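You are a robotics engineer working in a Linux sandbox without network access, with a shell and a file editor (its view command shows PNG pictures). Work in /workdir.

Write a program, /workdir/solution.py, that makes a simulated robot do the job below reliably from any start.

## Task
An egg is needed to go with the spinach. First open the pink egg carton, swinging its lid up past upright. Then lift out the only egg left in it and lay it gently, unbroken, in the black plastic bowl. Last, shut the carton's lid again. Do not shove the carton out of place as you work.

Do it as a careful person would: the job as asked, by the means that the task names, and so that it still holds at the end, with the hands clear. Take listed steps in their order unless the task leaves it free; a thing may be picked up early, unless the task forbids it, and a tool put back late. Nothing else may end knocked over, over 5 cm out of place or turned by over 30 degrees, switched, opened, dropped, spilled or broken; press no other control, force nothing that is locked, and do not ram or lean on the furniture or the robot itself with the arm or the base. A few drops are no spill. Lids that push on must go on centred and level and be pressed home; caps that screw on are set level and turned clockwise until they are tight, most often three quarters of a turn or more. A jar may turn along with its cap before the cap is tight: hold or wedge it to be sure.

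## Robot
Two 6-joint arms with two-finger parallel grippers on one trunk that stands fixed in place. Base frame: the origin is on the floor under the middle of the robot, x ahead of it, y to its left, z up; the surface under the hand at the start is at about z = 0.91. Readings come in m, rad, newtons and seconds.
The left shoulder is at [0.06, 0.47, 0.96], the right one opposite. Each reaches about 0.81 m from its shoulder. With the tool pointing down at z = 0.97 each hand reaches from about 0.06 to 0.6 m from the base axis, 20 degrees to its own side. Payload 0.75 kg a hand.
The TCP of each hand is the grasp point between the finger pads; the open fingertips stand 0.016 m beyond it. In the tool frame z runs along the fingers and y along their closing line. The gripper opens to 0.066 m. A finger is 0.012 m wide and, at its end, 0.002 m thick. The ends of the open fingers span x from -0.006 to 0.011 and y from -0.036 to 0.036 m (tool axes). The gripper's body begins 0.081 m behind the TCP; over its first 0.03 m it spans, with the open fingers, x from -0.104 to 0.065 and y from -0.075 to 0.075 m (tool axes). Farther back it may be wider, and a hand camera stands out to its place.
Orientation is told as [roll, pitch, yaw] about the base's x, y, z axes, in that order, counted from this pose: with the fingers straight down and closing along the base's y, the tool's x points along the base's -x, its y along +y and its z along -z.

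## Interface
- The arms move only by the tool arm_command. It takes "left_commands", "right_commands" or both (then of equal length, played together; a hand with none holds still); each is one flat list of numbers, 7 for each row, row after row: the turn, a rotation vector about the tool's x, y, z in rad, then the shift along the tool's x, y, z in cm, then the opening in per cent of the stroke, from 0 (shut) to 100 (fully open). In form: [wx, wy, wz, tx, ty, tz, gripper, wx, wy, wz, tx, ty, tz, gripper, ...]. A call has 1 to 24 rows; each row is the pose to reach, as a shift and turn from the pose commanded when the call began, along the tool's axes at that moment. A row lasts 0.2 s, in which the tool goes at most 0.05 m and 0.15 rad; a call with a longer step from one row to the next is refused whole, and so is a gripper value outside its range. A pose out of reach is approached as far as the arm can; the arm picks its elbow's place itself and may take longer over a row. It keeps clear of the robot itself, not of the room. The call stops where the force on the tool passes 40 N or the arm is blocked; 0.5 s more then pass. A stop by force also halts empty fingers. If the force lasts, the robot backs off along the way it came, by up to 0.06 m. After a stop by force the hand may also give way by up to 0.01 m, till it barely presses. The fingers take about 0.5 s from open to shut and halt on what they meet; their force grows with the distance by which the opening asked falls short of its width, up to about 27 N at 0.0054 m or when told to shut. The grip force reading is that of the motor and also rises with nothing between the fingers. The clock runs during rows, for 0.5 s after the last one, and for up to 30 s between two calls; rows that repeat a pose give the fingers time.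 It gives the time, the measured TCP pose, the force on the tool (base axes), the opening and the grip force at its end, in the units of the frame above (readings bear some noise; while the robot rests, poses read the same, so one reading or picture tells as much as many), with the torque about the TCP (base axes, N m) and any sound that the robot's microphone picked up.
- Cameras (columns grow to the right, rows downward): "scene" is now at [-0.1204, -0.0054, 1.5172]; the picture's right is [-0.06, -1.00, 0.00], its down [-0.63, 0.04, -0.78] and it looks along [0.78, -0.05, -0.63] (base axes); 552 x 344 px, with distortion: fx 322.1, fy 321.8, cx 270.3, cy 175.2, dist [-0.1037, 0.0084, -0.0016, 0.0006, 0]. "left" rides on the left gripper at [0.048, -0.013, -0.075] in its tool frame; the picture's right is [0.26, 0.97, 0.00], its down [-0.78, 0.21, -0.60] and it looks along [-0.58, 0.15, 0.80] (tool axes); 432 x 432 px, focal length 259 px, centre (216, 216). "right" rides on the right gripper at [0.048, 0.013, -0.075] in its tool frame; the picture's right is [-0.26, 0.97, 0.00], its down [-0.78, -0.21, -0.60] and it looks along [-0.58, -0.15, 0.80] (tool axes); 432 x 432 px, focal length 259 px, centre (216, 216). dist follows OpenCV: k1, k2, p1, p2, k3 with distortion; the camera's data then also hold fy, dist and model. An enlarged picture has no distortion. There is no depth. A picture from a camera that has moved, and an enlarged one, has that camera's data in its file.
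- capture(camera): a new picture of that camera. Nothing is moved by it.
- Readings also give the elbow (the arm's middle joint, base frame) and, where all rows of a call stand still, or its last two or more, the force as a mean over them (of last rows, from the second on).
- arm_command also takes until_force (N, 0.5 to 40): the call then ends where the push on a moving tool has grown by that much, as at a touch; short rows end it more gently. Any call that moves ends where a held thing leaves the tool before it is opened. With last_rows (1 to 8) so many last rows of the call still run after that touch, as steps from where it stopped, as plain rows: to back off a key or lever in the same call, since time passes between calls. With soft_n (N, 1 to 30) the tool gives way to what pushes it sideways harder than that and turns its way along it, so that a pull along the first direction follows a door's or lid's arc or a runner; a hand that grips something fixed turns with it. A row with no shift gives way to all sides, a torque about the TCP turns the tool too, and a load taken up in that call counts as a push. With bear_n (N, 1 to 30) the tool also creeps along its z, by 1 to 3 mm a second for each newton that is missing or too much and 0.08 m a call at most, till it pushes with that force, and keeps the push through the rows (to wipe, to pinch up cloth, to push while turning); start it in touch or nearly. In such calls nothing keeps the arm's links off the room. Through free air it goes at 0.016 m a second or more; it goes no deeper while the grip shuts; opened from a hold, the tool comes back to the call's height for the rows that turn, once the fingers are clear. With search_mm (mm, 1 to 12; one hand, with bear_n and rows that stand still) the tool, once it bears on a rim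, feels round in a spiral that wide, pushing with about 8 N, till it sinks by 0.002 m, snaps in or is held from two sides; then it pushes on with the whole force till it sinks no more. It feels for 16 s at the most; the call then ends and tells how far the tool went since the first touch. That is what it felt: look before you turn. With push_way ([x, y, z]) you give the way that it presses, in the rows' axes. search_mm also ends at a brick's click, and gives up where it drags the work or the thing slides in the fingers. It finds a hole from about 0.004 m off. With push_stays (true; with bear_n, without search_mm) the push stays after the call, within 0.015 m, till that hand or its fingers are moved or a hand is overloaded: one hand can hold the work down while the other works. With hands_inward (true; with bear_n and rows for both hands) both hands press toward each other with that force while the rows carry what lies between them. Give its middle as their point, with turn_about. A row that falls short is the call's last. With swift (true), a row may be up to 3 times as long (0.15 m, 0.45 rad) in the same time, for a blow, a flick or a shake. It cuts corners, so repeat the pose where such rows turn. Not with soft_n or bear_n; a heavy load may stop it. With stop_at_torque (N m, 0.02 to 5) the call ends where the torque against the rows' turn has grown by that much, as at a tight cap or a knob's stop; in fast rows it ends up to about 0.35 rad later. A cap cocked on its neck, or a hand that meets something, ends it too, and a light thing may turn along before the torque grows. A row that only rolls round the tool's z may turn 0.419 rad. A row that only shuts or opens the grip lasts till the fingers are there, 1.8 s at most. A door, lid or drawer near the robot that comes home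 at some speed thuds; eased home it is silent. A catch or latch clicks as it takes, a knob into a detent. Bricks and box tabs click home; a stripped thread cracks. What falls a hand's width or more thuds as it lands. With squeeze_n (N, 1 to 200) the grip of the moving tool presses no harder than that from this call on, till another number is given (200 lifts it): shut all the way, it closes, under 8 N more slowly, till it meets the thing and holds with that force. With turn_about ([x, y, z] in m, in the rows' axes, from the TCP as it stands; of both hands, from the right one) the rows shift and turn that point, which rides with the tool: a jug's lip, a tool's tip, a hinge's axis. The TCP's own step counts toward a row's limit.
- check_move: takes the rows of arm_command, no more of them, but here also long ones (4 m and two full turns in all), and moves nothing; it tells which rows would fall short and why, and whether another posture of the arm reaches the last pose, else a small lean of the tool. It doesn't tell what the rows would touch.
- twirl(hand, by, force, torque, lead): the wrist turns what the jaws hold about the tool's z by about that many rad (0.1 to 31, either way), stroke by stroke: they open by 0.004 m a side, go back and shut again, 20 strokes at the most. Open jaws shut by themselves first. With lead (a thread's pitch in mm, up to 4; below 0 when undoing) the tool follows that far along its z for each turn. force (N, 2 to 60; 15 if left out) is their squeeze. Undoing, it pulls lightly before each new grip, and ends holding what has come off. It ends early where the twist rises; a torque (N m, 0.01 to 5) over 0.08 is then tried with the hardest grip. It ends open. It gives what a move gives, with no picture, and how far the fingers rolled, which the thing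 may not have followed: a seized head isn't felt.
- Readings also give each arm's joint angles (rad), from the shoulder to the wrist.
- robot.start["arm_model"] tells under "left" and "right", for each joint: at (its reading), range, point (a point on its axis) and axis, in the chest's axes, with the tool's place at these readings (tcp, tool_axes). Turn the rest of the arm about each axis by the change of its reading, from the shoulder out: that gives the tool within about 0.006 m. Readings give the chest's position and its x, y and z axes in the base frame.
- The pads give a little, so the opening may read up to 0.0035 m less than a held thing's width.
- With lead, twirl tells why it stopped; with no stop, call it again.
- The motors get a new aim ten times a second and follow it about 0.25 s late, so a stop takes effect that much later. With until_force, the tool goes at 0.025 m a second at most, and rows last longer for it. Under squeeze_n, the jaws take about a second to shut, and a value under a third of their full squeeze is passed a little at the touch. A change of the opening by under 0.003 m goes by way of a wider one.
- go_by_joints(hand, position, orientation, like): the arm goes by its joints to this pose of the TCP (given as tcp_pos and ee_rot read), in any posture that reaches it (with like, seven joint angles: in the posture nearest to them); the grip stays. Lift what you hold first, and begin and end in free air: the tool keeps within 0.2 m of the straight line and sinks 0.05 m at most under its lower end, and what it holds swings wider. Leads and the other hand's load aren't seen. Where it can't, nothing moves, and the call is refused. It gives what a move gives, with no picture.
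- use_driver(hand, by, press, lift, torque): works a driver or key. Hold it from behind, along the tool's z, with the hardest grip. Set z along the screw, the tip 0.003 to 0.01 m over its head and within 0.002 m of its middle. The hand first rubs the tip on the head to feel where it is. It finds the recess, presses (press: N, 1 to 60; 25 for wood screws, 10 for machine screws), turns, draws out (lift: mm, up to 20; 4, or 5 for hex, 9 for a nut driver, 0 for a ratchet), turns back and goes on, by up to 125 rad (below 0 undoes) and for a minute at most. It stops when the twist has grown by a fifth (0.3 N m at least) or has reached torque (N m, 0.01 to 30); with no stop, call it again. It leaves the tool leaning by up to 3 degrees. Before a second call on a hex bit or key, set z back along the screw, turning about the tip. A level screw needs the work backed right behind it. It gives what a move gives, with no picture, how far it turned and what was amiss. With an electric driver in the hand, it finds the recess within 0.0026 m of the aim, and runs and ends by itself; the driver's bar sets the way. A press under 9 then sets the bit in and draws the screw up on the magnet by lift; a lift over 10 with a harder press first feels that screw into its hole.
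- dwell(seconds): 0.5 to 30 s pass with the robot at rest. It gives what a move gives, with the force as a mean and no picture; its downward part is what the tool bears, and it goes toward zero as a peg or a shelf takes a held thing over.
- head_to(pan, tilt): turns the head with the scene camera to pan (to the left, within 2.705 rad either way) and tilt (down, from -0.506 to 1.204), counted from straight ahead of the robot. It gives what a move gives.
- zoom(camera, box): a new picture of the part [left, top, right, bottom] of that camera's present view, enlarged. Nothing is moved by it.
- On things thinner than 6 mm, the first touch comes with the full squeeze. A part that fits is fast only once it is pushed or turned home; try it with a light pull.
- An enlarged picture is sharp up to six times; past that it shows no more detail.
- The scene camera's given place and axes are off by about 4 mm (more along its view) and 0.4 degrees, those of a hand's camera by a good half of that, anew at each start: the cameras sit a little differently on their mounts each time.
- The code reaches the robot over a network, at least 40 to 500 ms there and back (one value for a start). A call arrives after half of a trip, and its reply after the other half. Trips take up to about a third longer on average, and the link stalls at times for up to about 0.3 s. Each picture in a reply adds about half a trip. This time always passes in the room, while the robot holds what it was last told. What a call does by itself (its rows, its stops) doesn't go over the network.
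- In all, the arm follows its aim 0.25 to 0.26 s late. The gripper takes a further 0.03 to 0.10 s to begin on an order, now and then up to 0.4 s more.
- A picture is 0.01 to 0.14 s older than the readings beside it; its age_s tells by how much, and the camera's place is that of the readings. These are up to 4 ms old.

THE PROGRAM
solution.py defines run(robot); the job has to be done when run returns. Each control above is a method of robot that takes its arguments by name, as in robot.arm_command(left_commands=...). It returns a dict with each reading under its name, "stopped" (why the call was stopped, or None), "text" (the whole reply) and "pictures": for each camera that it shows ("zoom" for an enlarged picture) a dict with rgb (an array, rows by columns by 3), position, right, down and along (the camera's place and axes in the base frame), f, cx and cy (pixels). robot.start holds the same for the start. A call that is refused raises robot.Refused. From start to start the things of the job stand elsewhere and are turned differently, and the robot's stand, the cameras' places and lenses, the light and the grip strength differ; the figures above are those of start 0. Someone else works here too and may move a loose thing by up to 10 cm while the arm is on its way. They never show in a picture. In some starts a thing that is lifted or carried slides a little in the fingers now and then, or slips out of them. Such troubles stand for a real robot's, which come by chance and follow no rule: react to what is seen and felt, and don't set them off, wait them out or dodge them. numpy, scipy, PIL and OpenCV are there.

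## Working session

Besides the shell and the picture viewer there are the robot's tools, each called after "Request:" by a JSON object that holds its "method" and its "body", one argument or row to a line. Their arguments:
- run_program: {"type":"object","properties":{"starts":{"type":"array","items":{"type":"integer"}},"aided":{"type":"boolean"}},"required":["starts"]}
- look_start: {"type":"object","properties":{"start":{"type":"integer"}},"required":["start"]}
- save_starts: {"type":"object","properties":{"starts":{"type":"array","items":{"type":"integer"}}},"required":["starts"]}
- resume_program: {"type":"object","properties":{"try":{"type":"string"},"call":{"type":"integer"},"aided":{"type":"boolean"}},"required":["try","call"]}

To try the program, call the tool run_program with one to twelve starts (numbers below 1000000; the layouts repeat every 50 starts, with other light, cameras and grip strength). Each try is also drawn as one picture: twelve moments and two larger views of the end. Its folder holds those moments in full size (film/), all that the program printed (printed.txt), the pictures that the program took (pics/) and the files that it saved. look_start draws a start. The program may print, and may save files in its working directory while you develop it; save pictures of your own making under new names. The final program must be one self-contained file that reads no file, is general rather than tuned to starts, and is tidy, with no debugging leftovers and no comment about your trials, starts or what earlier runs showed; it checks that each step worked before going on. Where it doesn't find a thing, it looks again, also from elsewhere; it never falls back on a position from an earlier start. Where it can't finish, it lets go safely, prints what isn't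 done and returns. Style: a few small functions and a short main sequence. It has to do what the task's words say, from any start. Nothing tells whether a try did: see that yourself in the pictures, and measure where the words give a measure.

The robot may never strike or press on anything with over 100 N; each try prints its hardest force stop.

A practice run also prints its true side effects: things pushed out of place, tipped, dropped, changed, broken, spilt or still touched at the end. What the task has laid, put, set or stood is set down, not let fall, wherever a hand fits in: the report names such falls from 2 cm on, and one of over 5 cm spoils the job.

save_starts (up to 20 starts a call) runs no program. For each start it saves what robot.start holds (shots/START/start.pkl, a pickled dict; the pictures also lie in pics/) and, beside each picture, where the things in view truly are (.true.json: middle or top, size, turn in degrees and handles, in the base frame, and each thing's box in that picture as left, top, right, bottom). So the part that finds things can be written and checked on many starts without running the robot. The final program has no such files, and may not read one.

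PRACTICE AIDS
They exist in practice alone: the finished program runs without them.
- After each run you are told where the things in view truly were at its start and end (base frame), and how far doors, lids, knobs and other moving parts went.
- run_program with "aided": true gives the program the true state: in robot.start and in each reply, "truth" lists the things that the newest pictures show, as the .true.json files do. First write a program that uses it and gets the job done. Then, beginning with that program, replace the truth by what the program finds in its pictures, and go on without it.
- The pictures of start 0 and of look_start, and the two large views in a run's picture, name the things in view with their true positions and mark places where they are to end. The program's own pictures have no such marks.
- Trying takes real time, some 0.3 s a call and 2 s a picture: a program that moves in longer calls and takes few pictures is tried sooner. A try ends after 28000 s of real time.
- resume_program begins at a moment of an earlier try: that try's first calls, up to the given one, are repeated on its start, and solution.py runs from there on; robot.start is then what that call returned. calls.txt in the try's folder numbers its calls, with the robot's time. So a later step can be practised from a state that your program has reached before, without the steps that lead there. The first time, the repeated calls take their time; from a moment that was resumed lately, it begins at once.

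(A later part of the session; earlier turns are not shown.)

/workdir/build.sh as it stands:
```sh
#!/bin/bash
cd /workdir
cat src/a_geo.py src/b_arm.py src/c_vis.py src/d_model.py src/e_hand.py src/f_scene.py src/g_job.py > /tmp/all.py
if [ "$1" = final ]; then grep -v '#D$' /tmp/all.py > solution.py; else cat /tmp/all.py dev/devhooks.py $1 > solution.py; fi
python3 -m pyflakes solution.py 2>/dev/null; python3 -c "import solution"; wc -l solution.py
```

View /workdir/runs/030_start21/film.png

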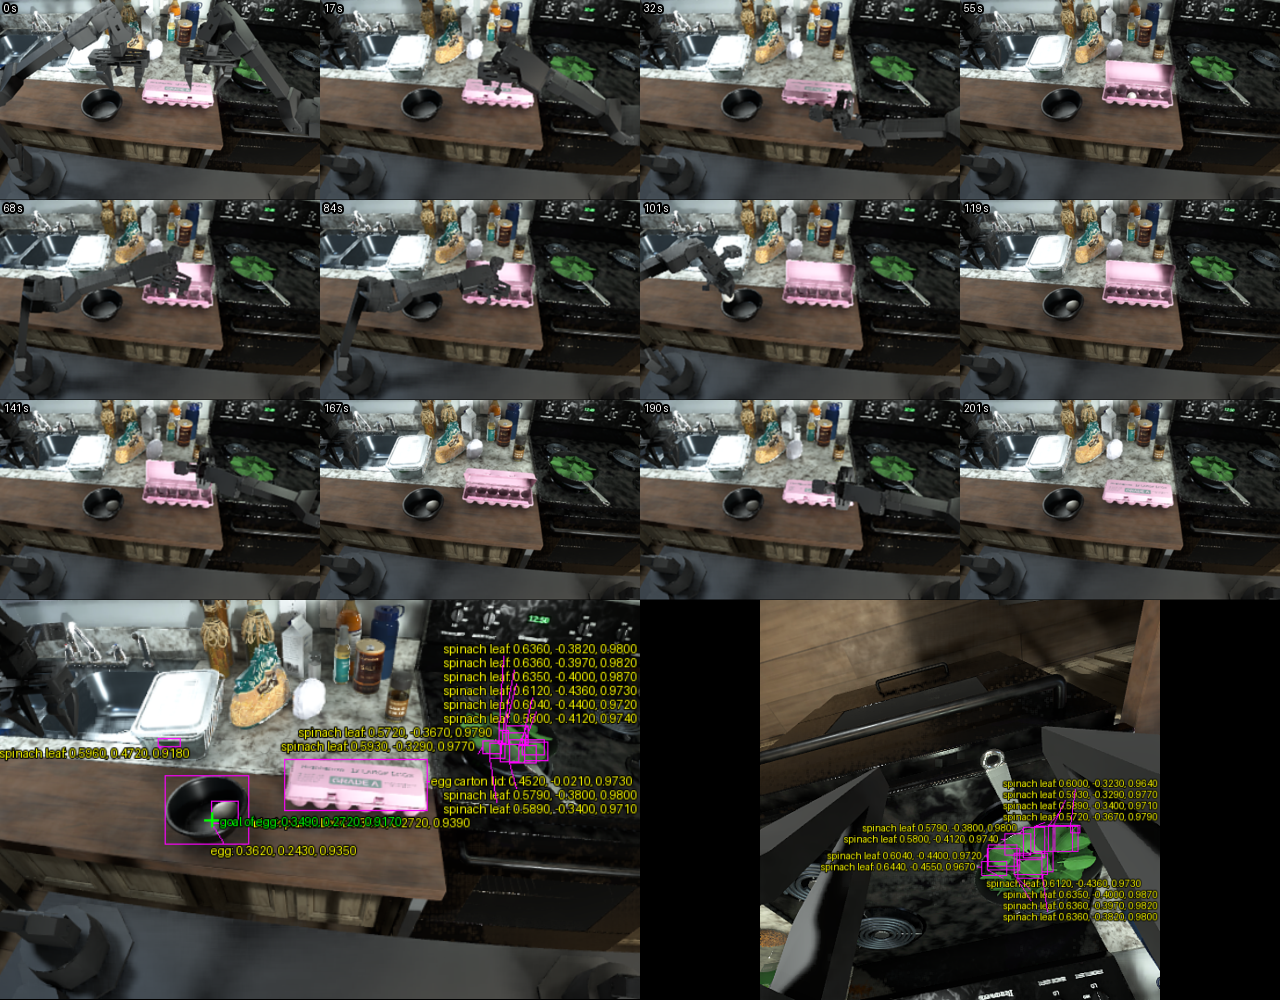

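View /workdir/runs/030_start27/film.png

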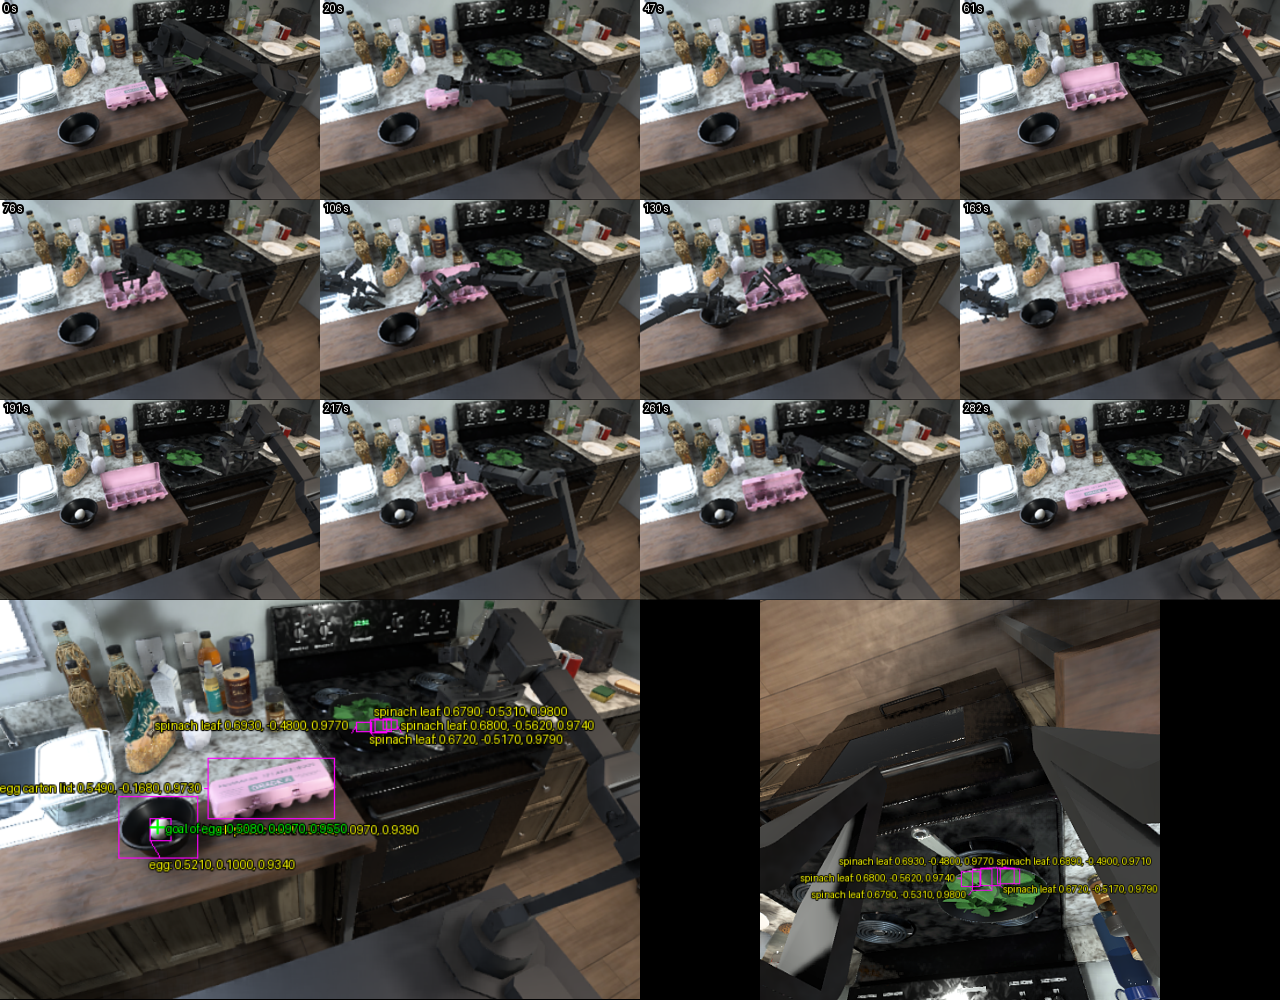

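Request:
{"method": "run_program", "body": {
  "starts": [28,29,30,31,32,33,34,35,36,37],
  "aided": false
}}

```text
start 28: the program ran to its end; ended at 237 s after 118 calls; force stops 0; side effects: none; picture: runs/031_start28/film.png
truly, at the start (base frame, m): egg carton lid middle [0.603, -0.17, 0.979], turned to 6.8 degrees (shut 0.0, open 165.0); black plastic bowl middle [0.508, 0.18, 0.939], turned 150.0 degrees; egg carton middle [0.6, -0.17, 0.93], turned -90.0 degrees
truly, at the end (base frame, m): egg carton lid middle [0.599, -0.167, 0.973], turned to -0.0 degrees (shut 0.0, open 165.0); egg middle [0.508, 0.186, 0.934], turned -100.0 degrees; black plastic bowl middle [0.508, 0.18, 0.939], turned 150.0 degrees
truly, parts that move: egg carton lid turns from 0 (shut) to 165 (open) degrees: 6.8 at the start, -0 to 105.2 on the way, -0 at the end; seasoning jar flip lid turns from 0 (shut) to 150 (open) degrees: -0 at the start, -0 to -0 on the way, -0 at the end
Done: the egg lies in the bowl and the carton is shut.

start 29: the program ran to its end; ended at 253 s after 115 calls; force stops 0; side effects: none; picture: runs/031_start29/film.png
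truly, at the start (base frame, m): egg carton lid middle [0.603, -0.17, 0.979], turned to 6.8 degrees (shut 0.0, open 165.0); black plastic bowl middle [0.5, 0.148, 0.939], turned -87.0 degrees; egg carton middle [0.6, -0.17, 0.93], turned -90.0 degrees
truly, at the end (base frame, m): egg carton lid middle [0.6, -0.169, 0.973], turned to -0.0 degrees (shut 0.0, open 165.0); egg middle [0.508, 0.15, 0.934], turned -95.0 degrees; black plastic bowl middle [0.5, 0.148, 0.939], turned -87.0 degrees
truly, parts that move: egg carton lid turns from 0 (shut) to 165 (open) degrees: 6.8 at the start, -0 to 104.9 on the way, -0 at the end; seasoning jar flip lid turns from 0 (shut) to 150 (open) degrees: -0 at the start, -0 to -0 on the way, -0 at the end
Done: the egg lies in the bowl and the carton is shut.

start 30: the program ran to its end; ended at 233 s after 115 calls; force stops 0; side effects: none; picture: runs/031_start30/film.png
truly, at the start (base frame, m): egg carton lid middle [0.553, -0.12, 0.979], turned to 6.8 degrees (shut 0.0, open 165.0); black plastic bowl middle [0.458, 0.256, 0.939], turned -130.0 degrees; egg carton middle [0.55, -0.12, 0.93], turned -90.0 degrees
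truly, at the end (base frame, m): egg carton lid middle [0.547, -0.116, 0.973], turned to -0.0 degrees (shut 0.0, open 165.0); egg middle [0.452, 0.258, 0.934], turned -105.0 degrees; black plastic bowl middle [0.458, 0.256, 0.939], turned -130.0 degrees; spinach leaf middle [0.672, -0.467, 0.979], turned 10.0 degrees; spinach leaf middle [0.679, -0.48, 0.98], turned -169.0 degrees; spinach leaf middle [0.68, -0.512, 0.974], turned -140.0 degrees; spinach leaf middle [0.689, -0.44, 0.971], turned -47.0 degrees; spinach leaf middle [0.693, -0.429, 0.977], turned -42.0 degrees
truly, parts that move: egg carton lid turns from 0 (shut) to 165 (open) degrees: 6.8 at the start, -0 to 106.1 on the way, -0 at the end; seasoning jar flip lid turns from 0 (shut) to 150 (open) degrees: -0 at the start, -0 to -0 on the way, -0 at the end
Done: the egg lies in the bowl and the carton is shut.

start 31: the program ran to its end; ended at 241 s after 117 calls; force stops 0; side effects: none; picture: runs/031_start31/film.png
truly, at the start (base frame, m): egg carton lid middle [0.503, -0.22, 0.979], turned to 6.8 degrees (shut 0.0, open 165.0); black plastic bowl middle [0.392, 0.14, 0.939], turned -111.0 degrees; egg carton middle [0.5, -0.22, 0.93], turned -90.0 degrees
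truly, at the end (base frame, m): egg carton lid middle [0.498, -0.22, 0.973], turned to -0.0 degrees (shut 0.0, open 165.0); egg middle [0.396, 0.145, 0.934], turned -133.0 degrees; black plastic bowl middle [0.392, 0.14, 0.939], turned -111.0 degrees; spinach leaf middle [0.622, -0.567, 0.979], turned 10.0 degrees; spinach leaf middle [0.629, -0.58, 0.98], turned -169.0 degrees; spinach leaf middle [0.639, -0.54, 0.971], turned -47.0 degrees; spinach leaf middle [0.643, -0.529, 0.977], turned -42.0 degrees; egg carton middle [0.498, -0.22, 0.93], turned -90.0 degrees; spinach leaf middle [0.63, -0.612, 0.974], turned -140.0 degrees; spinach leaf middle [0.667, -0.508, 0.973], turned 107.0 degrees; spinach leaf middle [0.668, -0.515, 0.975], turned 104.0 degrees; spinach leaf middle [0.642, -0.624, 0.967], turned -154.0 degrees; spinach leaf middle [0.654, -0.64, 0.972], turned -126.0 degrees; spinach leaf middle [0.679, -0.564, 0.971], turned -22.0 degrees; spinach leaf middle [0.662, -0.636, 0.973], turned -133.0 degrees; spinach leaf middle [0.686, -0.597, 0.982], turned 121.0 degrees
truly, parts that move: egg carton lid turns from 0 (shut) to 165 (open) degrees: 6.8 at the start, -0 to 105.2 on the way, -0 at the end; seasoning jar flip lid turns from 0 (shut) to 150 (open) degrees: -0 at the start, -0 to -0 on the way, -0 at the end
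Done: the egg lies in the bowl and the carton is shut.

start 32: the program ran to its end; ended at 241 s after 120 calls; force stops 0; side effects: none; picture: runs/031_start32/film.png
truly, at the start (base frame, m): egg carton lid middle [0.503, -0.17, 0.979], turned to 6.8 degrees (shut 0.0, open 165.0); black plastic bowl middle [0.436, 0.132, 0.939], turned 60.0 degrees; egg carton middle [0.5, -0.17, 0.93], turned -90.0 degrees; spinach leaf middle [0.646, 0.322, 0.918], turned -69.0 degrees
truly, at the end (base frame, m): egg carton lid middle [0.498, -0.167, 0.973], turned to -0.0 degrees (shut 0.0, open 165.0); egg middle [0.438, 0.14, 0.934], turned -131.0 degrees; black plastic bowl middle [0.436, 0.132, 0.939], turned 60.0 degrees; spinach leaf middle [0.622, -0.517, 0.979], turned 10.0 degrees; spinach leaf middle [0.629, -0.531, 0.98], turned -169.0 degrees; spinach leaf middle [0.63, -0.562, 0.974], turned -140.0 degrees; spinach leaf middle [0.639, -0.49, 0.971], turned -47.0 degrees; spinach leaf middle [0.643, -0.48, 0.977], turned -42.0 degrees; spinach leaf middle [0.667, -0.459, 0.973], turned 107.0 degrees; spinach leaf middle [0.668, -0.465, 0.975], turned 104.0 degrees; spinach leaf middle [0.654, -0.59, 0.972], turned -126.0 degrees; spinach leaf middle [0.662, -0.586, 0.973], turned -133.0 degrees; spinach leaf middle [0.679, -0.514, 0.971], turned -22.0 degrees; spinach leaf middle [0.686, -0.547, 0.982], turned 121.0 degrees; spinach leaf middle [0.685, -0.55, 0.987], turned 29.0 degrees; spinach leaf middle [0.686, -0.532, 0.98], turned -57.0 degrees
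truly, parts that move: egg carton lid turns from 0 (shut) to 165 (open) degrees: 6.8 at the start, -0 to 104.3 on the way, -0 at the end; seasoning jar flip lid turns from 0 (shut) to 150 (open) degrees: -0 at the start, -0 to -0 on the way, -0 at the end
Done: the egg lies in the bowl and the carton is shut.

start 33: the program ran to its end; ended at 224 s after 111 calls; force stops 0; side effects: none; picture: runs/031_start33/film.png
truly, at the start (base frame, m): egg carton lid middle [0.503, -0.17, 0.979], turned to 6.8 degrees (shut 0.0, open 165.0); black plastic bowl middle [0.398, 0.159, 0.939], turned 150.0 degrees; egg carton middle [0.5, -0.17, 0.93], turned -90.0 degrees; spinach leaf middle [0.646, 0.322, 0.918], turned -69.0 degrees
truly, at the end (base frame, m): egg carton lid middle [0.501, -0.17, 0.973], turned to -0.0 degrees (shut 0.0, open 165.0); egg middle [0.402, 0.157, 0.933], turned -140.0 degrees; black plastic bowl middle [0.398, 0.159, 0.939], turned 150.0 degrees; spinach leaf middle [0.622, -0.517, 0.979], turned 10.0 degrees; spinach leaf middle [0.629, -0.53, 0.98], turned -169.0 degrees; spinach leaf middle [0.63, -0.562, 0.974], turned -140.0 degrees; spinach leaf middle [0.639, -0.49, 0.971], turned -47.0 degrees; spinach leaf middle [0.643, -0.479, 0.977], turned -42.0 degrees; spinach leaf middle [0.667, -0.458, 0.973], turned 107.0 degrees; spinach leaf middle [0.668, -0.465, 0.975], turned 104.0 degrees; spinach leaf middle [0.654, -0.59, 0.972], turned -126.0 degrees; spinach leaf middle [0.662, -0.586, 0.973], turned -133.0 degrees; spinach leaf middle [0.679, -0.514, 0.971], turned -22.0 degrees; spinach leaf middle [0.686, -0.547, 0.982], turned 121.0 degrees; spinach leaf middle [0.685, -0.55, 0.987], turned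 29.0 degrees; spinach leaf middle [0.686, -0.532, 0.98], turned -57.0 degrees
truly, parts that move: egg carton lid turns from 0 (shut) to 165 (open) degrees: 6.8 at the start, -0 to 104.3 on the way, -0 at the end; seasoning jar flip lid turns from 0 (shut) to 150 (open) degrees: -0 at the start, -0 to -0 on the way, -0 at the end
Done: the egg lies in the bowl and the carton is shut.

start 34: the program ran to its end; ended at 245 s after 111 calls; force stops 0; side effects: none; picture: runs/031_start34/film.png
truly, at the start (base frame, m): egg carton lid middle [0.603, -0.17, 0.979], turned to 6.8 degrees (shut 0.0, open 165.0); black plastic bowl middle [0.485, 0.124, 0.939], turned -26.0 degrees; egg carton middle [0.6, -0.17, 0.93], turned -90.0 degrees
truly, at the end (base frame, m): egg carton lid middle [0.598, -0.168, 0.973], turned to -0.0 degrees (shut 0.0, open 165.0); egg middle [0.489, 0.123, 0.934], turned -109.0 degrees; black plastic bowl middle [0.485, 0.124, 0.939], turned -26.0 degrees
truly, parts that move: egg carton lid turns from 0 (shut) to 165 (open) degrees: 6.8 at the start, -0 to 104.2 on the way, -0 at the end; seasoning jar flip lid turns from 0 (shut) to 150 (open) degrees: -0 at the start, -0 to -0 on the way, -0 at the end
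Done: the egg lies in the bowl and the carton is shut.

start 35: the program ran to its end; ended at 247 s after 117 calls; force stops 0; side effects: none; picture: runs/031_start35/film.png
truly, at the start (base frame, m): egg carton lid middle [0.553, -0.22, 0.979], turned to 6.8 degrees (shut 0.0, open 165.0); black plastic bowl middle [0.468, 0.036, 0.939], turned -155.0 degrees; egg carton middle [0.55, -0.22, 0.93], turned -90.0 degrees
truly, at the end (base frame, m): egg carton lid middle [0.552, -0.21, 0.973], turned to -0.0 degrees (shut 0.0, open 165.0); egg middle [0.478, 0.033, 0.934], turned -125.0 degrees; black plastic bowl middle [0.467, 0.034, 0.939], turned -153.0 degrees; spinach leaf middle [0.672, -0.567, 0.979], turned 10.0 degrees; spinach leaf middle [0.679, -0.581, 0.98], turned -169.0 degrees; egg carton middle [0.552, -0.21, 0.93], turned -88.0 degrees; spinach leaf middle [0.689, -0.54, 0.971], turned -47.0 degrees; spinach leaf middle [0.693, -0.53, 0.977], turned -42.0 degrees
truly, parts that move: egg carton lid turns from 0 (shut) to 165 (open) degrees: 6.8 at the start, -0 to 105.4 on the way, -0 at the end; seasoning jar flip lid turns from 0 (shut) to 150 (open) degrees: -0 at the start, -0 to -0 on the way, -0 at the end
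Done: the egg lies in the bowl and the carton is shut.

start 36: the program ran to its end; ended at 208 s after 95 calls; force stops 0; side effects: none; picture: runs/031_start36/film.png
truly, at the start (base frame, m): egg carton lid middle [0.503, -0.22, 0.979], turned to 6.8 degrees (shut 0.0, open 165.0); black plastic bowl middle [0.351, -0.043, 0.939], turned -173.0 degrees; egg carton middle [0.5, -0.22, 0.93], turned -90.0 degrees; spinach leaf middle [0.622, -0.567, 0.979], turned 10.0 degrees; spinach leaf middle [0.643, -0.53, 0.977], turned -42.0 degrees; spinach leaf middle [0.639, -0.54, 0.971], turned -47.0 degrees; spinach leaf middle [0.667, -0.509, 0.973], turned 107.0 degrees; spinach leaf middle [0.629, -0.581, 0.98], turned -169.0 degrees; spinach leaf middle [0.668, -0.515, 0.975], turned 104.0 degrees; spinach leaf middle [0.63, -0.612, 0.974], turned -140.0 degrees
truly, at the end (base frame, m): egg carton lid middle [0.502, -0.22, 0.973], turned to -0.0 degrees (shut 0.0, open 165.0); egg middle [0.349, -0.031, 0.94], turned -87.0 degrees; black plastic bowl middle [0.351, -0.043, 0.939], turned -173.0 degrees; spinach leaf middle [0.622, -0.567, 0.979], turned 10.0 degrees; spinach leaf middle [0.629, -0.581, 0.98], turned -169.0 degrees; spinach leaf middle [0.639, -0.54, 0.971], turned -47.0 degrees; spinach leaf middle [0.643, -0.53, 0.977], turned -42.0 degrees; egg carton middle [0.502, -0.22, 0.93], turned -89.0 degrees; spinach leaf middle [0.63, -0.612, 0.974], turned -140.0 degrees; spinach leaf middle [0.667, -0.509, 0.973], turned 107.0 degrees; spinach leaf middle [0.668, -0.515, 0.975], turned 104.0 degrees; spinach leaf middle [0.642, -0.624, 0.967], turned -154.0 degrees; spinach leaf middle [0.654, -0.64, 0.972],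 turned -126.0 degrees; spinach leaf middle [0.679, -0.564, 0.971], turned -22.0 degrees; spinach leaf middle [0.662, -0.636, 0.973], turned -133.0 degrees; spinach leaf middle [0.686, -0.597, 0.982], turned 121.0 degrees
truly, parts that move: egg carton lid turns from 0 (shut) to 165 (open) degrees: 6.8 at the start, -0 to 104.6 on the way, -0 at the end; seasoning jar flip lid turns from 0 (shut) to 150 (open) degrees: -0 at the start, -0 to -0 on the way, -0 at the end
Done: the egg lies in the bowl and the carton is shut.

start 37: the program ran to its end; ended at 259 s after 106 calls; force stops 0; side effects: none; picture: runs/031_start37/film.png
truly, at the start (base frame, m): egg carton lid middle [0.553, -0.17, 0.979], turned to 6.8 degrees (shut 0.0, open 165.0); black plastic bowl middle [0.488, 0.176, 0.939], turned -74.0 degrees; egg carton middle [0.55, -0.17, 0.93], turned -90.0 degrees
truly, at the end (base frame, m): egg carton lid middle [0.552, -0.175, 0.973], turned to -0.0 degrees (shut 0.0, open 165.0); egg middle [0.488, 0.18, 0.934], turned -113.0 degrees; black plastic bowl middle [0.488, 0.176, 0.939], turned -74.0 degrees; spinach leaf middle [0.672, -0.517, 0.979], turned 10.0 degrees; spinach leaf middle [0.679, -0.531, 0.98], turned -169.0 degrees; spinach leaf middle [0.68, -0.562, 0.974], turned -140.0 degrees; spinach leaf middle [0.689, -0.49, 0.971], turned -47.0 degrees; spinach leaf middle [0.693, -0.48, 0.977], turned -42.0 degrees
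truly, parts that move: egg carton lid turns from 0 (shut) to 165 (open) degrees: 6.8 at the start, -0 to 104.1 on the way, -0 at the end; seasoning jar flip lid turns from 0 (shut) to 150 (open) degrees: -0 at the start, -0 to -0 on the way, -0 at the end
Done: the egg lies in the bowl and the carton is shut.
```

View /workdir/runs/031_start35/film.png

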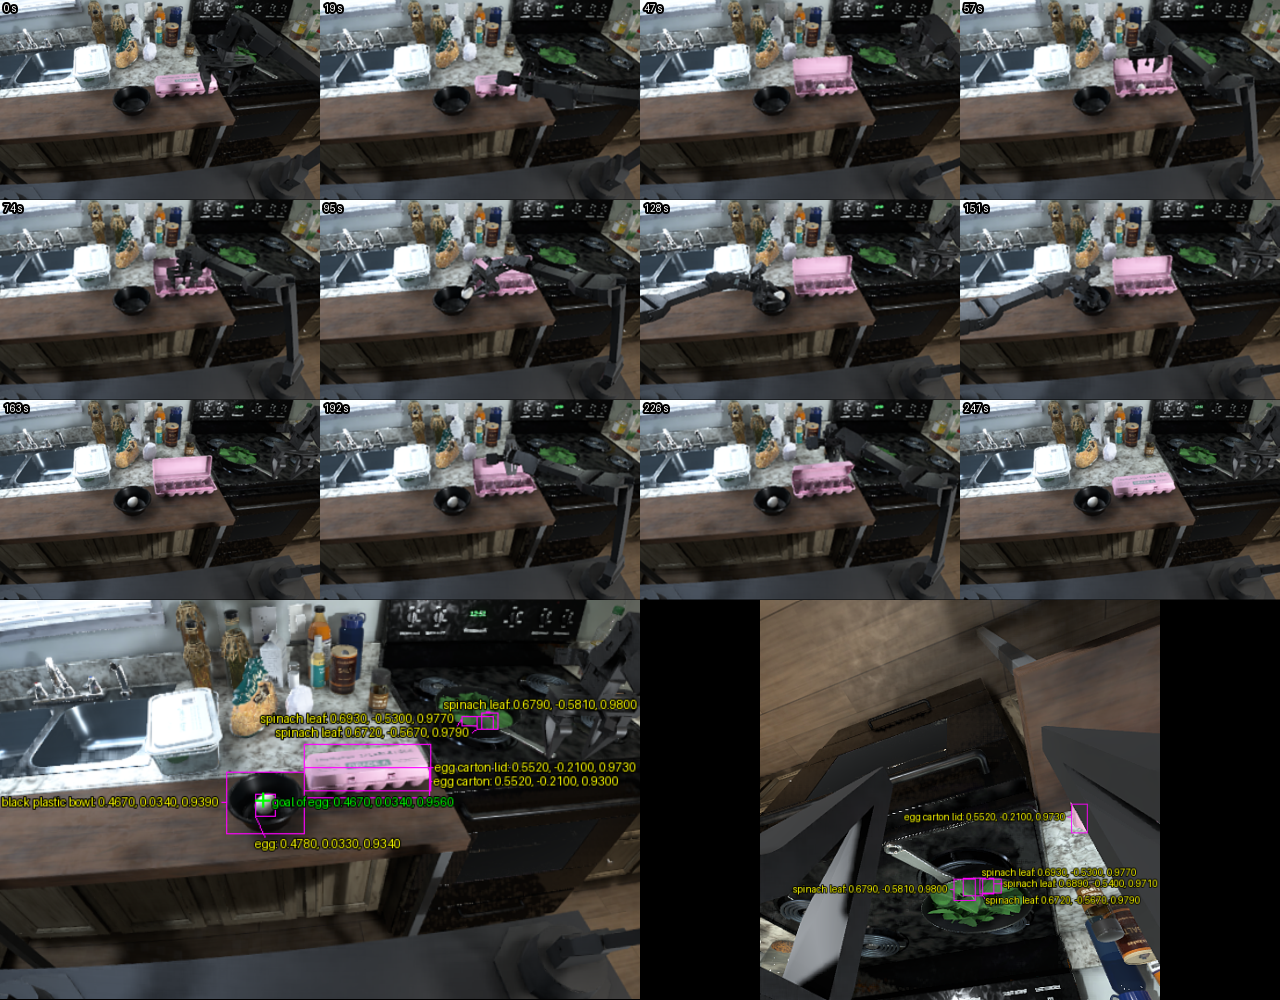

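View /workdir/runs/031_start36/film.png

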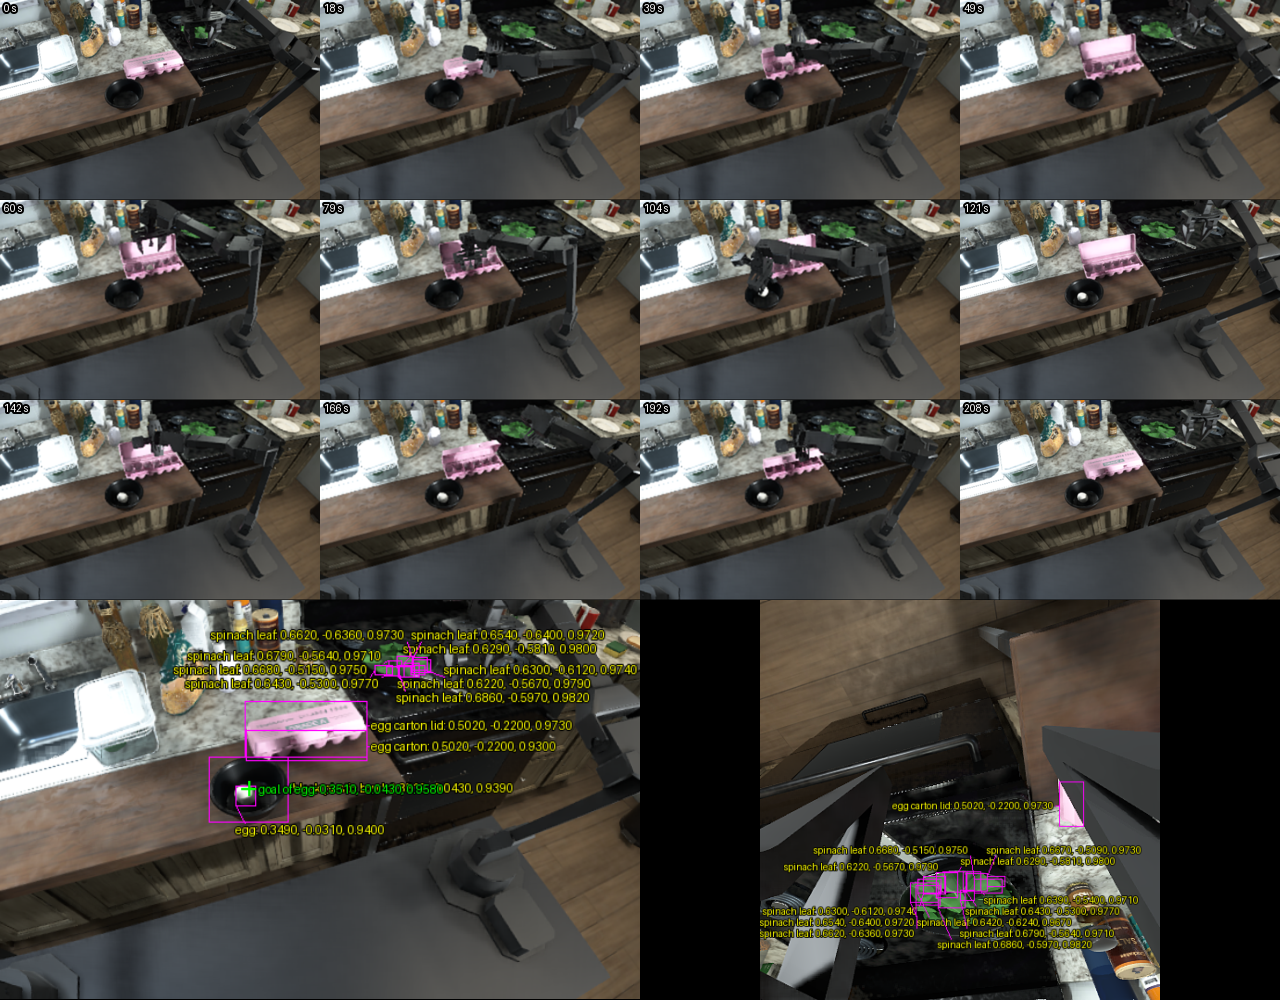

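```bash
cd /workdir && cp solution.py dev/final_v1.py && cat dev/devhooks.py && cat dev/su.py && ls runs/031_start35 && head -30 runs/031_start35/calls.txt | cut -c1-200
```

```text
# ---- development hooks
import pickle as _pk
_LOG = []
import builtins as _b
_out = None
def print(*a, **k):
    global _out
    if _out is None: _out = open('log.txt', 'w', buffering=1)
    _b.print(*a, **k, file=_out)
    if str(a[0])[:4] in ('Trou', 'Done', 'Not '): _b.print(*(str(x)[:110] for x in a))
_TR = []
def trails(arm, ways): _TR.append((arm.side, arm.reply['t'], arm.q.copy(), arm.aim - arm.q, ways, arm.trail.copy()))
def moved(arm, T, within):
    e = twist_to(T, arm.true())
    print('        ~', arm.reply['t'], within, 'err', (e[3:] * 1000).round(1), 'rot', (e[:3] * 57.3).round(1), 'lead', ((arm.aim - arm.q) * 1000).round().astype(int), 'dq', ((arm.solve(T, arm.q) - arm.q) * 1000).round().astype(int) if arm.solve(T, arm.q) is not None else None, 'bowl', truth(arm.reply).get('black plastic bowl', {}).get('centre'))
def debug(view, shape, text):
    print('  [%d]' % len(_LOG), text)
    spots = np.zeros((0, 2))
    if shape is not None:
        blend, normals, kinds = outline(view, *shape)
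        if len(blend): spots = view.project(blend @ corners_of(shape))
    _LOG.append(dict(rgb=view.rgb.clip(0, 255).astype(np.uint8), at=view.at, focal=view.focal, centre=view.centre, dist=view.dist, hidden=np.packbits(view.hidden), spots=spots, text=text))
def dump(extra=None): _pk.dump((_LOG, extra), open('log.pkl', 'wb'))
def truth(rep): return {t['name']: t for t in rep.get('truth', [])}
def tell(arm, tag=''):
    T = truth(arm.reply); g = lambda n, k: T.get(n, {}).get(k)
    print('    ', tag, arm.side[0], 't', arm.reply['t'], arm.true()[:3, 3].round(4), 'j5', arm.q[4].round(2), 'str', round(norm(arm.chain(arm.q)[2][4] - arm.shoulder), 3), 'F', round(norm(arm.reply[arm.side + '_wrist_force'])), 'gap', arm.gap, arm.reply[arm.side + '_finger_force'], *(('| lid', g('egg carton lid', 'now'), 'ct', g('egg carton', 'centre'), g('egg carton', 'yaw'), 'egg', g('egg', 'centre'), g('egg', 'tilt'), 'bowl', g('black plastic bowl', 'centre')) if T else ()), arm.reply.get('sound', ''))
def save(scene, name):
    strip = lambda o, *skip: {k: v for k, v in vars(o).items() if k not in ('robot', 'reply') + skip}
    _pk.dump((strip(scene, 'arms', 'holder', 'head'), [strip(a) for a in scene.arms], scene.holder and scene.holder.side, max(a.reply['t'] for a in scene.arms)), open(name + '.pkl', 'wb'))
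    print('saved', name, max(a.reply['t'] for a in scene.arms))
def restore(robot, path):
    d, arms, holder, _ = _pk.load(open(path, 'rb'))
    scene = Scene.__new__(Scene); vars(scene).update(d, robot=robot, arms=[], holder=None)
    for a in arms:
        arm = Arm.__new__(Arm); vars(arm).update(a, robot=robot); arm.take(robot.dwell(seconds=.5)); vars(arm).setdefault('trail', np.array([-STICTION, STICTION])); scene.arms.append(arm)
        if arm.side == holder: scene.holder = arm
    return scene
main = run
def run(robot):
    try: main(robot)
    finally: dump(_TR)
import sys,glob,re,numpy as np
for d in sorted(sum((glob.glob('/workdir/runs/'+r+'*') for r in sys.argv[1].split(',')),[])):
    try: L=open(d+'/log.txt').read().splitlines()
    except Exception: continue
    T='\n'.join(L); o=[d.split('/')[-1]]
    ct=[(l.split()[0],np.array(eval(m.group(1)))) for l in L if (m:=re.search(r'ct (\[.*?\])',l))]
    if ct:
        o.append('ct '+' '.join(f"{n[:4]}{(p-ct[0][1])[0]*1000:+.0f},{(p-ct[0][1])[1]*1000:+.0f}" for n,p in ct if n in('opened','gripped','pinched','turned','pressed')))
    o.append('lid '+' '.join(m[1] for m in re.findall(r'(opened|pinched|clear|pressed) .*?lid (\S+)',T)))
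    o.append('gap '+' '.join(re.findall(r'gripped .*?gap (\S+)',T)))
    o.append('F%d str%.3f'%(max(map(int,re.findall(r' F (\d+)',T)),default=0),max(map(float,re.findall(r' str (\S+)',T)),default=0)))
    o.append('ease '+' '.join(a[0][0]+a[1] for a in re.findall(r'plan .*? (left|right) (\S+)',T)))
    for n in ('carton','egg','bowl'): o.append(n[0]+'%s'%min(re.findall(n+r' (?:left|right) sh (\S+)',T),default='-'))
    o.append('fc%s fb%s fe%s'%(min(re.findall(r'find carton sh (\S+)',T),default='-'),min(re.findall(r'find bowl sh (\S+)',T),default='-'),'/'.join(re.findall(r'find egg sh (\S+)',T)[:8])))
    z=[re.search(r'egg \[.*?, .*?, (.*?)\] (\d+)',L[k-1]) for k,l in enumerate(L) if 'released' in l]
    o.append('lay '+' '.join(m.group(1)+'@'+m.group(2) for m in z if m))
    print(' | '.join(o))
calls.txt
film
film.png
pics
printed.txt
solution.py
1 4.0 s arm_command
2 4.2 s capture
3 4.7 s zoom
4 10.0 s arm_command
5 11.2 s dwell
6 11.4 s capture
7 18.7 s arm_command
8 20.4 s arm_command
9 21.8 s arm_command
10 23.0 s dwell
11 23.2 s capture
12 26.6 s arm_command
13 27.7 s dwell
14 27.9 s capture
15 29.8 s arm_command
16 31.4 s arm_command
17 37.0 s arm_command
18 39.6 s arm_command
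19 41.5 s arm_command
20 47.0 s arm_command
21 49.1 s arm_command
22 49.3 s capture
23 49.8 s zoom
24 50.1 s capture
25 50.6 s zoom
26 52.1 s zoom
27 52.7 s zoom
28 57.1 s arm_command
29 58.2 s dwell
30 58.4 s capture
```

```bash
cd /workdir && ./build.sh
```

```text
1127 solution.py
```

Request:
{"method": "run_program", "body": {
  "starts": [35,21,1028,2079,3134,4185,5221,6276,7322,8387],
  "aided": true
}}

```text
start 35: the program ran to its end; ended at 245 s after 119 calls; force stops 0; side effects: none; picture: runs/032_start35/film.png
truly, at the start (base frame, m): egg carton lid middle [0.553, -0.22, 0.979], turned to 6.8 degrees (shut 0.0, open 165.0); black plastic bowl middle [0.468, 0.036, 0.939], turned -155.0 degrees; egg carton middle [0.55, -0.22, 0.93], turned -90.0 degrees
truly, at the end (base frame, m): egg carton lid middle [0.547, -0.214, 0.973], turned to -0.0 degrees (shut 0.0, open 165.0); egg middle [0.479, 0.035, 0.934], turned -126.0 degrees; black plastic bowl middle [0.467, 0.034, 0.939], turned -153.0 degrees; spinach leaf middle [0.672, -0.567, 0.979], turned 10.0 degrees; egg carton middle [0.547, -0.214, 0.93], turned -88.0 degrees; spinach leaf middle [0.679, -0.581, 0.98], turned -169.0 degrees; spinach leaf middle [0.689, -0.54, 0.971], turned -47.0 degrees; spinach leaf middle [0.693, -0.53, 0.977], turned -42.0 degrees
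truly, parts that move: egg carton lid turns from 0 (shut) to 165 (open) degrees: 6.8 at the start, -0 to 105.9 on the way, -0 at the end; seasoning jar flip lid turns from 0 (shut) to 150 (open) degrees: -0 at the start, -0 to -0 on the way, -0 at the end
Done: the egg lies in the bowl and the carton is shut.

start 21: the program ran to its end; ended at 212 s after 105 calls; force stops 0; side effects: none; picture: runs/032_start21/film.png
truly, at the start (base frame, m): egg carton lid middle [0.453, -0.02, 0.979], turned to 6.8 degrees (shut 0.0, open 165.0); egg middle [0.426, 0.004, 0.945], turned -140.0 degrees; black plastic bowl middle [0.345, 0.277, 0.939], turned -171.0 degrees; egg carton middle [0.45, -0.02, 0.93], turned -90.0 degrees; spinach leaf middle [0.593, -0.329, 0.977], turned -42.0 degrees; spinach leaf middle [0.617, -0.308, 0.973], turned 107.0 degrees; spinach leaf middle [0.589, -0.34, 0.971], turned -47.0 degrees; spinach leaf middle [0.572, -0.367, 0.979], turned 10.0 degrees; spinach leaf middle [0.618, -0.315, 0.975], turned 104.0 degrees
truly, at the end (base frame, m): egg carton lid middle [0.451, -0.024, 0.973], turned to -0.0 degrees (shut 0.0, open 165.0); egg middle [0.369, 0.248, 0.935], turned -107.0 degrees; black plastic bowl middle [0.348, 0.276, 0.939], turned -171.0 degrees; spinach leaf middle [0.58, -0.412, 0.974], turned -140.0 degrees; spinach leaf middle [0.579, -0.38, 0.98], turned -169.0 degrees; spinach leaf middle [0.572, -0.367, 0.979], turned 10.0 degrees; spinach leaf middle [0.604, -0.44, 0.972], turned -126.0 degrees; spinach leaf middle [0.612, -0.436, 0.973], turned -133.0 degrees; spinach leaf middle [0.589, -0.34, 0.971], turned -47.0 degrees; spinach leaf middle [0.593, -0.329, 0.977], turned -42.0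 degrees; spinach leaf middle [0.635, -0.4, 0.987], turned 29.0 degrees; spinach leaf middle [0.636, -0.397, 0.982], turned 121.0 degrees; spinach leaf middle [0.6, -0.323, 0.964], turned 161.0 degrees; spinach leaf middle [0.596, 0.472, 0.918], turned -69.0 degrees; spinach leaf middle [0.636, -0.382, 0.98], turned -57.0 degrees; spinach leaf middle [0.644, -0.455, 0.967], turned 107.0 degrees
truly, parts that move: egg carton lid turns from 0 (shut) to 165 (open) degrees: 6.8 at the start, -0 to 103.9 on the way, -0 at the end; seasoning jar flip lid turns from 0 (shut) to 150 (open) degrees: -0 at the start, -0 to -0 on the way, -0 at the end
Done: the egg lies in the bowl and the carton is shut.

start 1028: the program ran to its end; ended at 301 s after 131 calls; force stops 0; side effects: none; picture: runs/032_start1028/film.png
truly, at the start (base frame, m): egg carton lid middle [0.603, -0.17, 0.979], turned to 6.8 degrees (shut 0.0, open 165.0); black plastic bowl middle [0.508, 0.18, 0.939], turned 150.0 degrees
truly, at the end (base frame, m): egg carton lid middle [0.601, -0.166, 0.973], turned to -0.0 degrees (shut 0.0, open 165.0); egg middle [0.512, 0.168, 0.933], turned -110.0 degrees; black plastic bowl middle [0.508, 0.18, 0.939], turned 150.0 degrees
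truly, parts that move: egg carton lid turns from 0 (shut) to 165 (open) degrees: 6.8 at the start, -0 to 103.2 on the way, -0 at the end; seasoning jar flip lid turns from 0 (shut) to 150 (open) degrees: -0 at the start, -0 to -0 on the way, -0 at the end
Trouble: the right hand does not see the carton where it was
Done: the egg lies in the bowl and the carton is shut.

start 2079: the program ran to its end; ended at 244 s after 115 calls; force stops 0; side effects: none; picture: runs/032_start2079/film.png
truly, at the start (base frame, m): egg carton lid middle [0.603, -0.17, 0.979], turned to 6.8 degrees (shut 0.0, open 165.0); black plastic bowl middle [0.5, 0.148, 0.939], turned -87.0 degrees
truly, at the end (base frame, m): egg carton lid middle [0.604, -0.17, 0.973], turned to -0.0 degrees (shut 0.0, open 165.0); egg middle [0.506, 0.146, 0.934], turned -106.0 degrees; black plastic bowl middle [0.5, 0.148, 0.939], turned -87.0 degrees
truly, parts that move: egg carton lid turns from 0 (shut) to 165 (open) degrees: 6.8 at the start, -0 to 104 on the way, -0 at the end; seasoning jar flip lid turns from 0 (shut) to 150 (open) degrees: -0 at the start, -0 to -0 on the way, -0 at the end
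Done: the egg lies in the bowl and the carton is shut.

start 3134: the program ran to its end; ended at 214 s after 109 calls; force stops 0; side effects: none; picture: runs/032_start3134/film.png
truly, at the start (base frame, m): egg carton lid middle [0.603, -0.17, 0.979], turned to 6.8 degrees (shut 0.0, open 165.0); black plastic bowl middle [0.485, 0.124, 0.939], turned -26.0 degrees; egg carton middle [0.6, -0.17, 0.93], turned -90.0 degrees
truly, at the end (base frame, m): egg carton lid middle [0.599, -0.167, 0.973], turned to -0.0 degrees (shut 0.0, open 165.0); egg middle [0.491, 0.126, 0.934], turned -112.0 degrees; black plastic bowl middle [0.485, 0.124, 0.939], turned -26.0 degrees
truly, parts that move: egg carton lid turns from 0 (shut) to 165 (open) degrees: 6.8 at the start, -0 to 104.3 on the way, -0 at the end; seasoning jar flip lid turns from 0 (shut) to 150 (open) degrees: -0 at the start, -0 to -0 on the way, -0 at the end
Done: the egg lies in the bowl and the carton is shut.

start 4185: the program ran to its end; ended at 235 s after 112 calls; force stops 0; side effects: none; picture: runs/032_start4185/film.png
truly, at the start (base frame, m): egg carton lid middle [0.553, -0.22, 0.979], turned to 6.8 degrees (shut 0.0, open 165.0); black plastic bowl middle [0.468, 0.036, 0.939], turned -155.0 degrees; egg carton middle [0.55, -0.22, 0.93], turned -90.0 degrees
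truly, at the end (base frame, m): egg carton lid middle [0.549, -0.215, 0.973], turned to -0.0 degrees (shut 0.0, open 165.0); egg middle [0.478, 0.034, 0.934], turned -125.0 degrees; black plastic bowl middle [0.466, 0.035, 0.939], turned -153.0 degrees; spinach leaf middle [0.672, -0.567, 0.979], turned 10.0 degrees; egg carton middle [0.549, -0.215, 0.93], turned -89.0 degrees; spinach leaf middle [0.679, -0.58, 0.98], turned -169.0 degrees; spinach leaf middle [0.689, -0.54, 0.971], turned -47.0 degrees; spinach leaf middle [0.693, -0.529, 0.977], turned -42.0 degrees
truly, parts that move: egg carton lid turns from 0 (shut) to 165 (open) degrees: 6.8 at the start, -0 to 104.4 on the way, -0 at the end; seasoning jar flip lid turns from 0 (shut) to 150 (open) degrees: -0 at the start, -0 to -0 on the way, -0 at the end
Done: the egg lies in the bowl and the carton is shut.

start 5221: the program ran to its end; ended at 221 s after 93 calls; force stops 0; side effects: none; picture: runs/032_start5221/film.png
truly, at the start (base frame, m): egg carton lid middle [0.453, -0.02, 0.979], turned to 6.8 degrees (shut 0.0, open 165.0); egg middle [0.426, 0.004, 0.945], turned -140.0 degrees; black plastic bowl middle [0.345, 0.277, 0.939], turned -171.0 degrees; egg carton middle [0.45, -0.02, 0.93], turned -90.0 degrees; spinach leaf middle [0.593, -0.33, 0.977], turned -42.0 degrees; spinach leaf middle [0.572, -0.367, 0.979], turned 10.0 degrees; spinach leaf middle [0.589, -0.34, 0.971], turned -47.0 degrees; spinach leaf middle [0.617, -0.309, 0.973], turned 107.0 degrees; spinach leaf middle [0.618, -0.315, 0.975], turned 104.0 degrees; spinach leaf middle [0.579, -0.381, 0.98], turned -169.0 degrees
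truly, at the end (base frame, m): egg carton lid middle [0.452, -0.021, 0.973], turned to -0.0 degrees (shut 0.0, open 165.0); egg middle [0.368, 0.253, 0.934], turned -159.0 degrees; black plastic bowl middle [0.346, 0.276, 0.939], turned -171.0 degrees; spinach leaf middle [0.58, -0.412, 0.974], turned -140.0 degrees; spinach leaf middle [0.579, -0.381, 0.98], turned -169.0 degrees; spinach leaf middle [0.572, -0.367, 0.979], turned 10.0 degrees; spinach leaf middle [0.604, -0.44, 0.972], turned -126.0 degrees; spinach leaf middle [0.612, -0.436, 0.973], turned -133.0 degrees; spinach leaf middle [0.589, -0.34, 0.971], turned -47.0 degrees; spinach leaf middle [0.593, -0.33, 0.977], turned -42.0 degrees; spinach leaf middle [0.635, -0.4, 0.987], turned 29.0 degrees; spinach leaf middle [0.636, -0.397, 0.982], turned 121.0 degrees; spinach leaf middle [0.6, -0.323, 0.964], turned 161.0 degrees; spinach leaf middle [0.596, 0.472, 0.918], turned -69.0 degrees; spinach leaf middle [0.636, -0.382, 0.98], turned -57.0 degrees; spinach leaf middle [0.644, -0.455, 0.967], turned 107.0 degrees
truly, parts that move: egg carton lid turns from 0 (shut) to 165 (open) degrees: 6.8 at the start, -0 to 104.3 on the way, -0 at the end; seasoning jar flip lid turns from 0 (shut) to 150 (open) degrees: -0 at the start, -0 to -0 on the way, -0 at the end
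Done: the egg lies in the bowl and the carton is shut.

start 6276: the program ran to its end; ended at 254 s after 122 calls; force stops 0; side effects: none; picture: runs/032_start6276/film.png
truly, at the start (base frame, m): egg carton lid middle [0.553, -0.12, 0.979], turned to 6.8 degrees (shut 0.0, open 165.0); black plastic bowl middle [0.44, 0.157, 0.939], turned 4.0 degrees; egg carton middle [0.55, -0.12, 0.93], turned -90.0 degrees
truly, at the end (base frame, m): egg carton lid middle [0.558, -0.126, 0.973], turned to -0.0 degrees (shut 0.0, open 165.0); egg middle [0.44, 0.161, 0.934], turned -103.0 degrees; black plastic bowl middle [0.44, 0.157, 0.939], turned 4.0 degrees; spinach leaf middle [0.672, -0.467, 0.979], turned 10.0 degrees; spinach leaf middle [0.679, -0.481, 0.98], turned -169.0 degrees; spinach leaf middle [0.68, -0.512, 0.974], turned -140.0 degrees; spinach leaf middle [0.689, -0.44, 0.971], turned -47.0 degrees; spinach leaf middle [0.693, -0.43, 0.977], turned -42.0 degrees
truly, parts that move: egg carton lid turns from 0 (shut) to 165 (open) degrees: 6.8 at the start, -0 to 104.1 on the way, -0 at the end; seasoning jar flip lid turns from 0 (shut) to 150 (open) degrees: -0 at the start, -0 to -0 on the way, -0 at the end
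Done: the egg lies in the bowl and the carton is shut.

start 7322: the program ran to its end; ended at 239 s after 110 calls; force stops 0; side effects: none; picture: runs/032_start7322/film.png
truly, at the start (base frame, m): egg carton lid middle [0.503, -0.12, 0.979], turned to 6.8 degrees (shut 0.0, open 165.0); black plastic bowl middle [0.529, 0.131, 0.939], turned -16.0 degrees; egg carton middle [0.5, -0.12, 0.93], turned -90.0 degrees
truly, at the end (base frame, m): egg carton lid middle [0.499, -0.12, 0.973], turned to -0.0 degrees (shut 0.0, open 165.0); egg middle [0.544, 0.124, 0.934], turned -115.0 degrees; black plastic bowl middle [0.528, 0.131, 0.939], turned -16.0 degrees; spinach leaf middle [0.622, -0.467, 0.979], turned 10.0 degrees; spinach leaf middle [0.629, -0.481, 0.98], turned -169.0 degrees; spinach leaf middle [0.63, -0.512, 0.974], turned -140.0 degrees; spinach leaf middle [0.639, -0.44, 0.971], turned -47.0 degrees; spinach leaf middle [0.643, -0.43, 0.977], turned -42.0 degrees; spinach leaf middle [0.654, -0.54, 0.972], turned -126.0 degrees; spinach leaf middle [0.662, -0.536, 0.973], turned -133.0 degrees; spinach leaf middle [0.668, -0.415, 0.975], turned 104.0 degrees; spinach leaf middle [0.667, -0.409, 0.973], turned 107.0 degrees; spinach leaf middle [0.686, -0.497, 0.982], turned 121.0 degrees; spinach leaf middle [0.685, -0.5, 0.987], turned 29.0 degrees; spinach leaf middle [0.679, -0.464, 0.971], turned -22.0 degrees; spinach leaf middle [0.686, -0.482, 0.98], turned -57.0 degrees
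truly, parts that move: egg carton lid turns from 0 (shut) to 165 (open) degrees: 6.8 at the start, -0 to 104.1 on the way, -0 at the end; seasoning jar flip lid turns from 0 (shut) to 150 (open) degrees: -0 at the start, -0 to -0 on the way, -0 at the end
Done: the egg lies in the bowl and the carton is shut.

start 8387: the program ran to its end; ended at 221 s after 112 calls; force stops 0; side effects: none; picture: runs/032_start8387/film.png
truly, at the start (base frame, m): egg carton lid middle [0.553, -0.17, 0.979], turned to 6.8 degrees (shut 0.0, open 165.0); black plastic bowl middle [0.488, 0.176, 0.939], turned -74.0 degrees; egg carton middle [0.55, -0.17, 0.93], turned -90.0 degrees
truly, at the end (base frame, m): egg carton lid middle [0.552, -0.169, 0.973], turned to -0.0 degrees (shut 0.0, open 165.0); egg middle [0.491, 0.184, 0.934], turned -108.0 degrees; black plastic bowl middle [0.488, 0.176, 0.939], turned -74.0 degrees; spinach leaf middle [0.672, -0.517, 0.979], turned 10.0 degrees; spinach leaf middle [0.679, -0.531, 0.98], turned -169.0 degrees; spinach leaf middle [0.68, -0.562, 0.974], turned -140.0 degrees; spinach leaf middle [0.689, -0.49, 0.971], turned -47.0 degrees; spinach leaf middle [0.693, -0.48, 0.977], turned -42.0 degrees
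truly, parts that move: egg carton lid turns from 0 (shut) to 165 (open) degrees: 6.8 at the start, -0 to 104.6 on the way, -0 at the end; seasoning jar flip lid turns from 0 (shut) to 150 (open) degrees: -0 at the start, -0 to -0 on the way, -0 at the end
Done: the egg lies in the bowl and the carton is shut.
```

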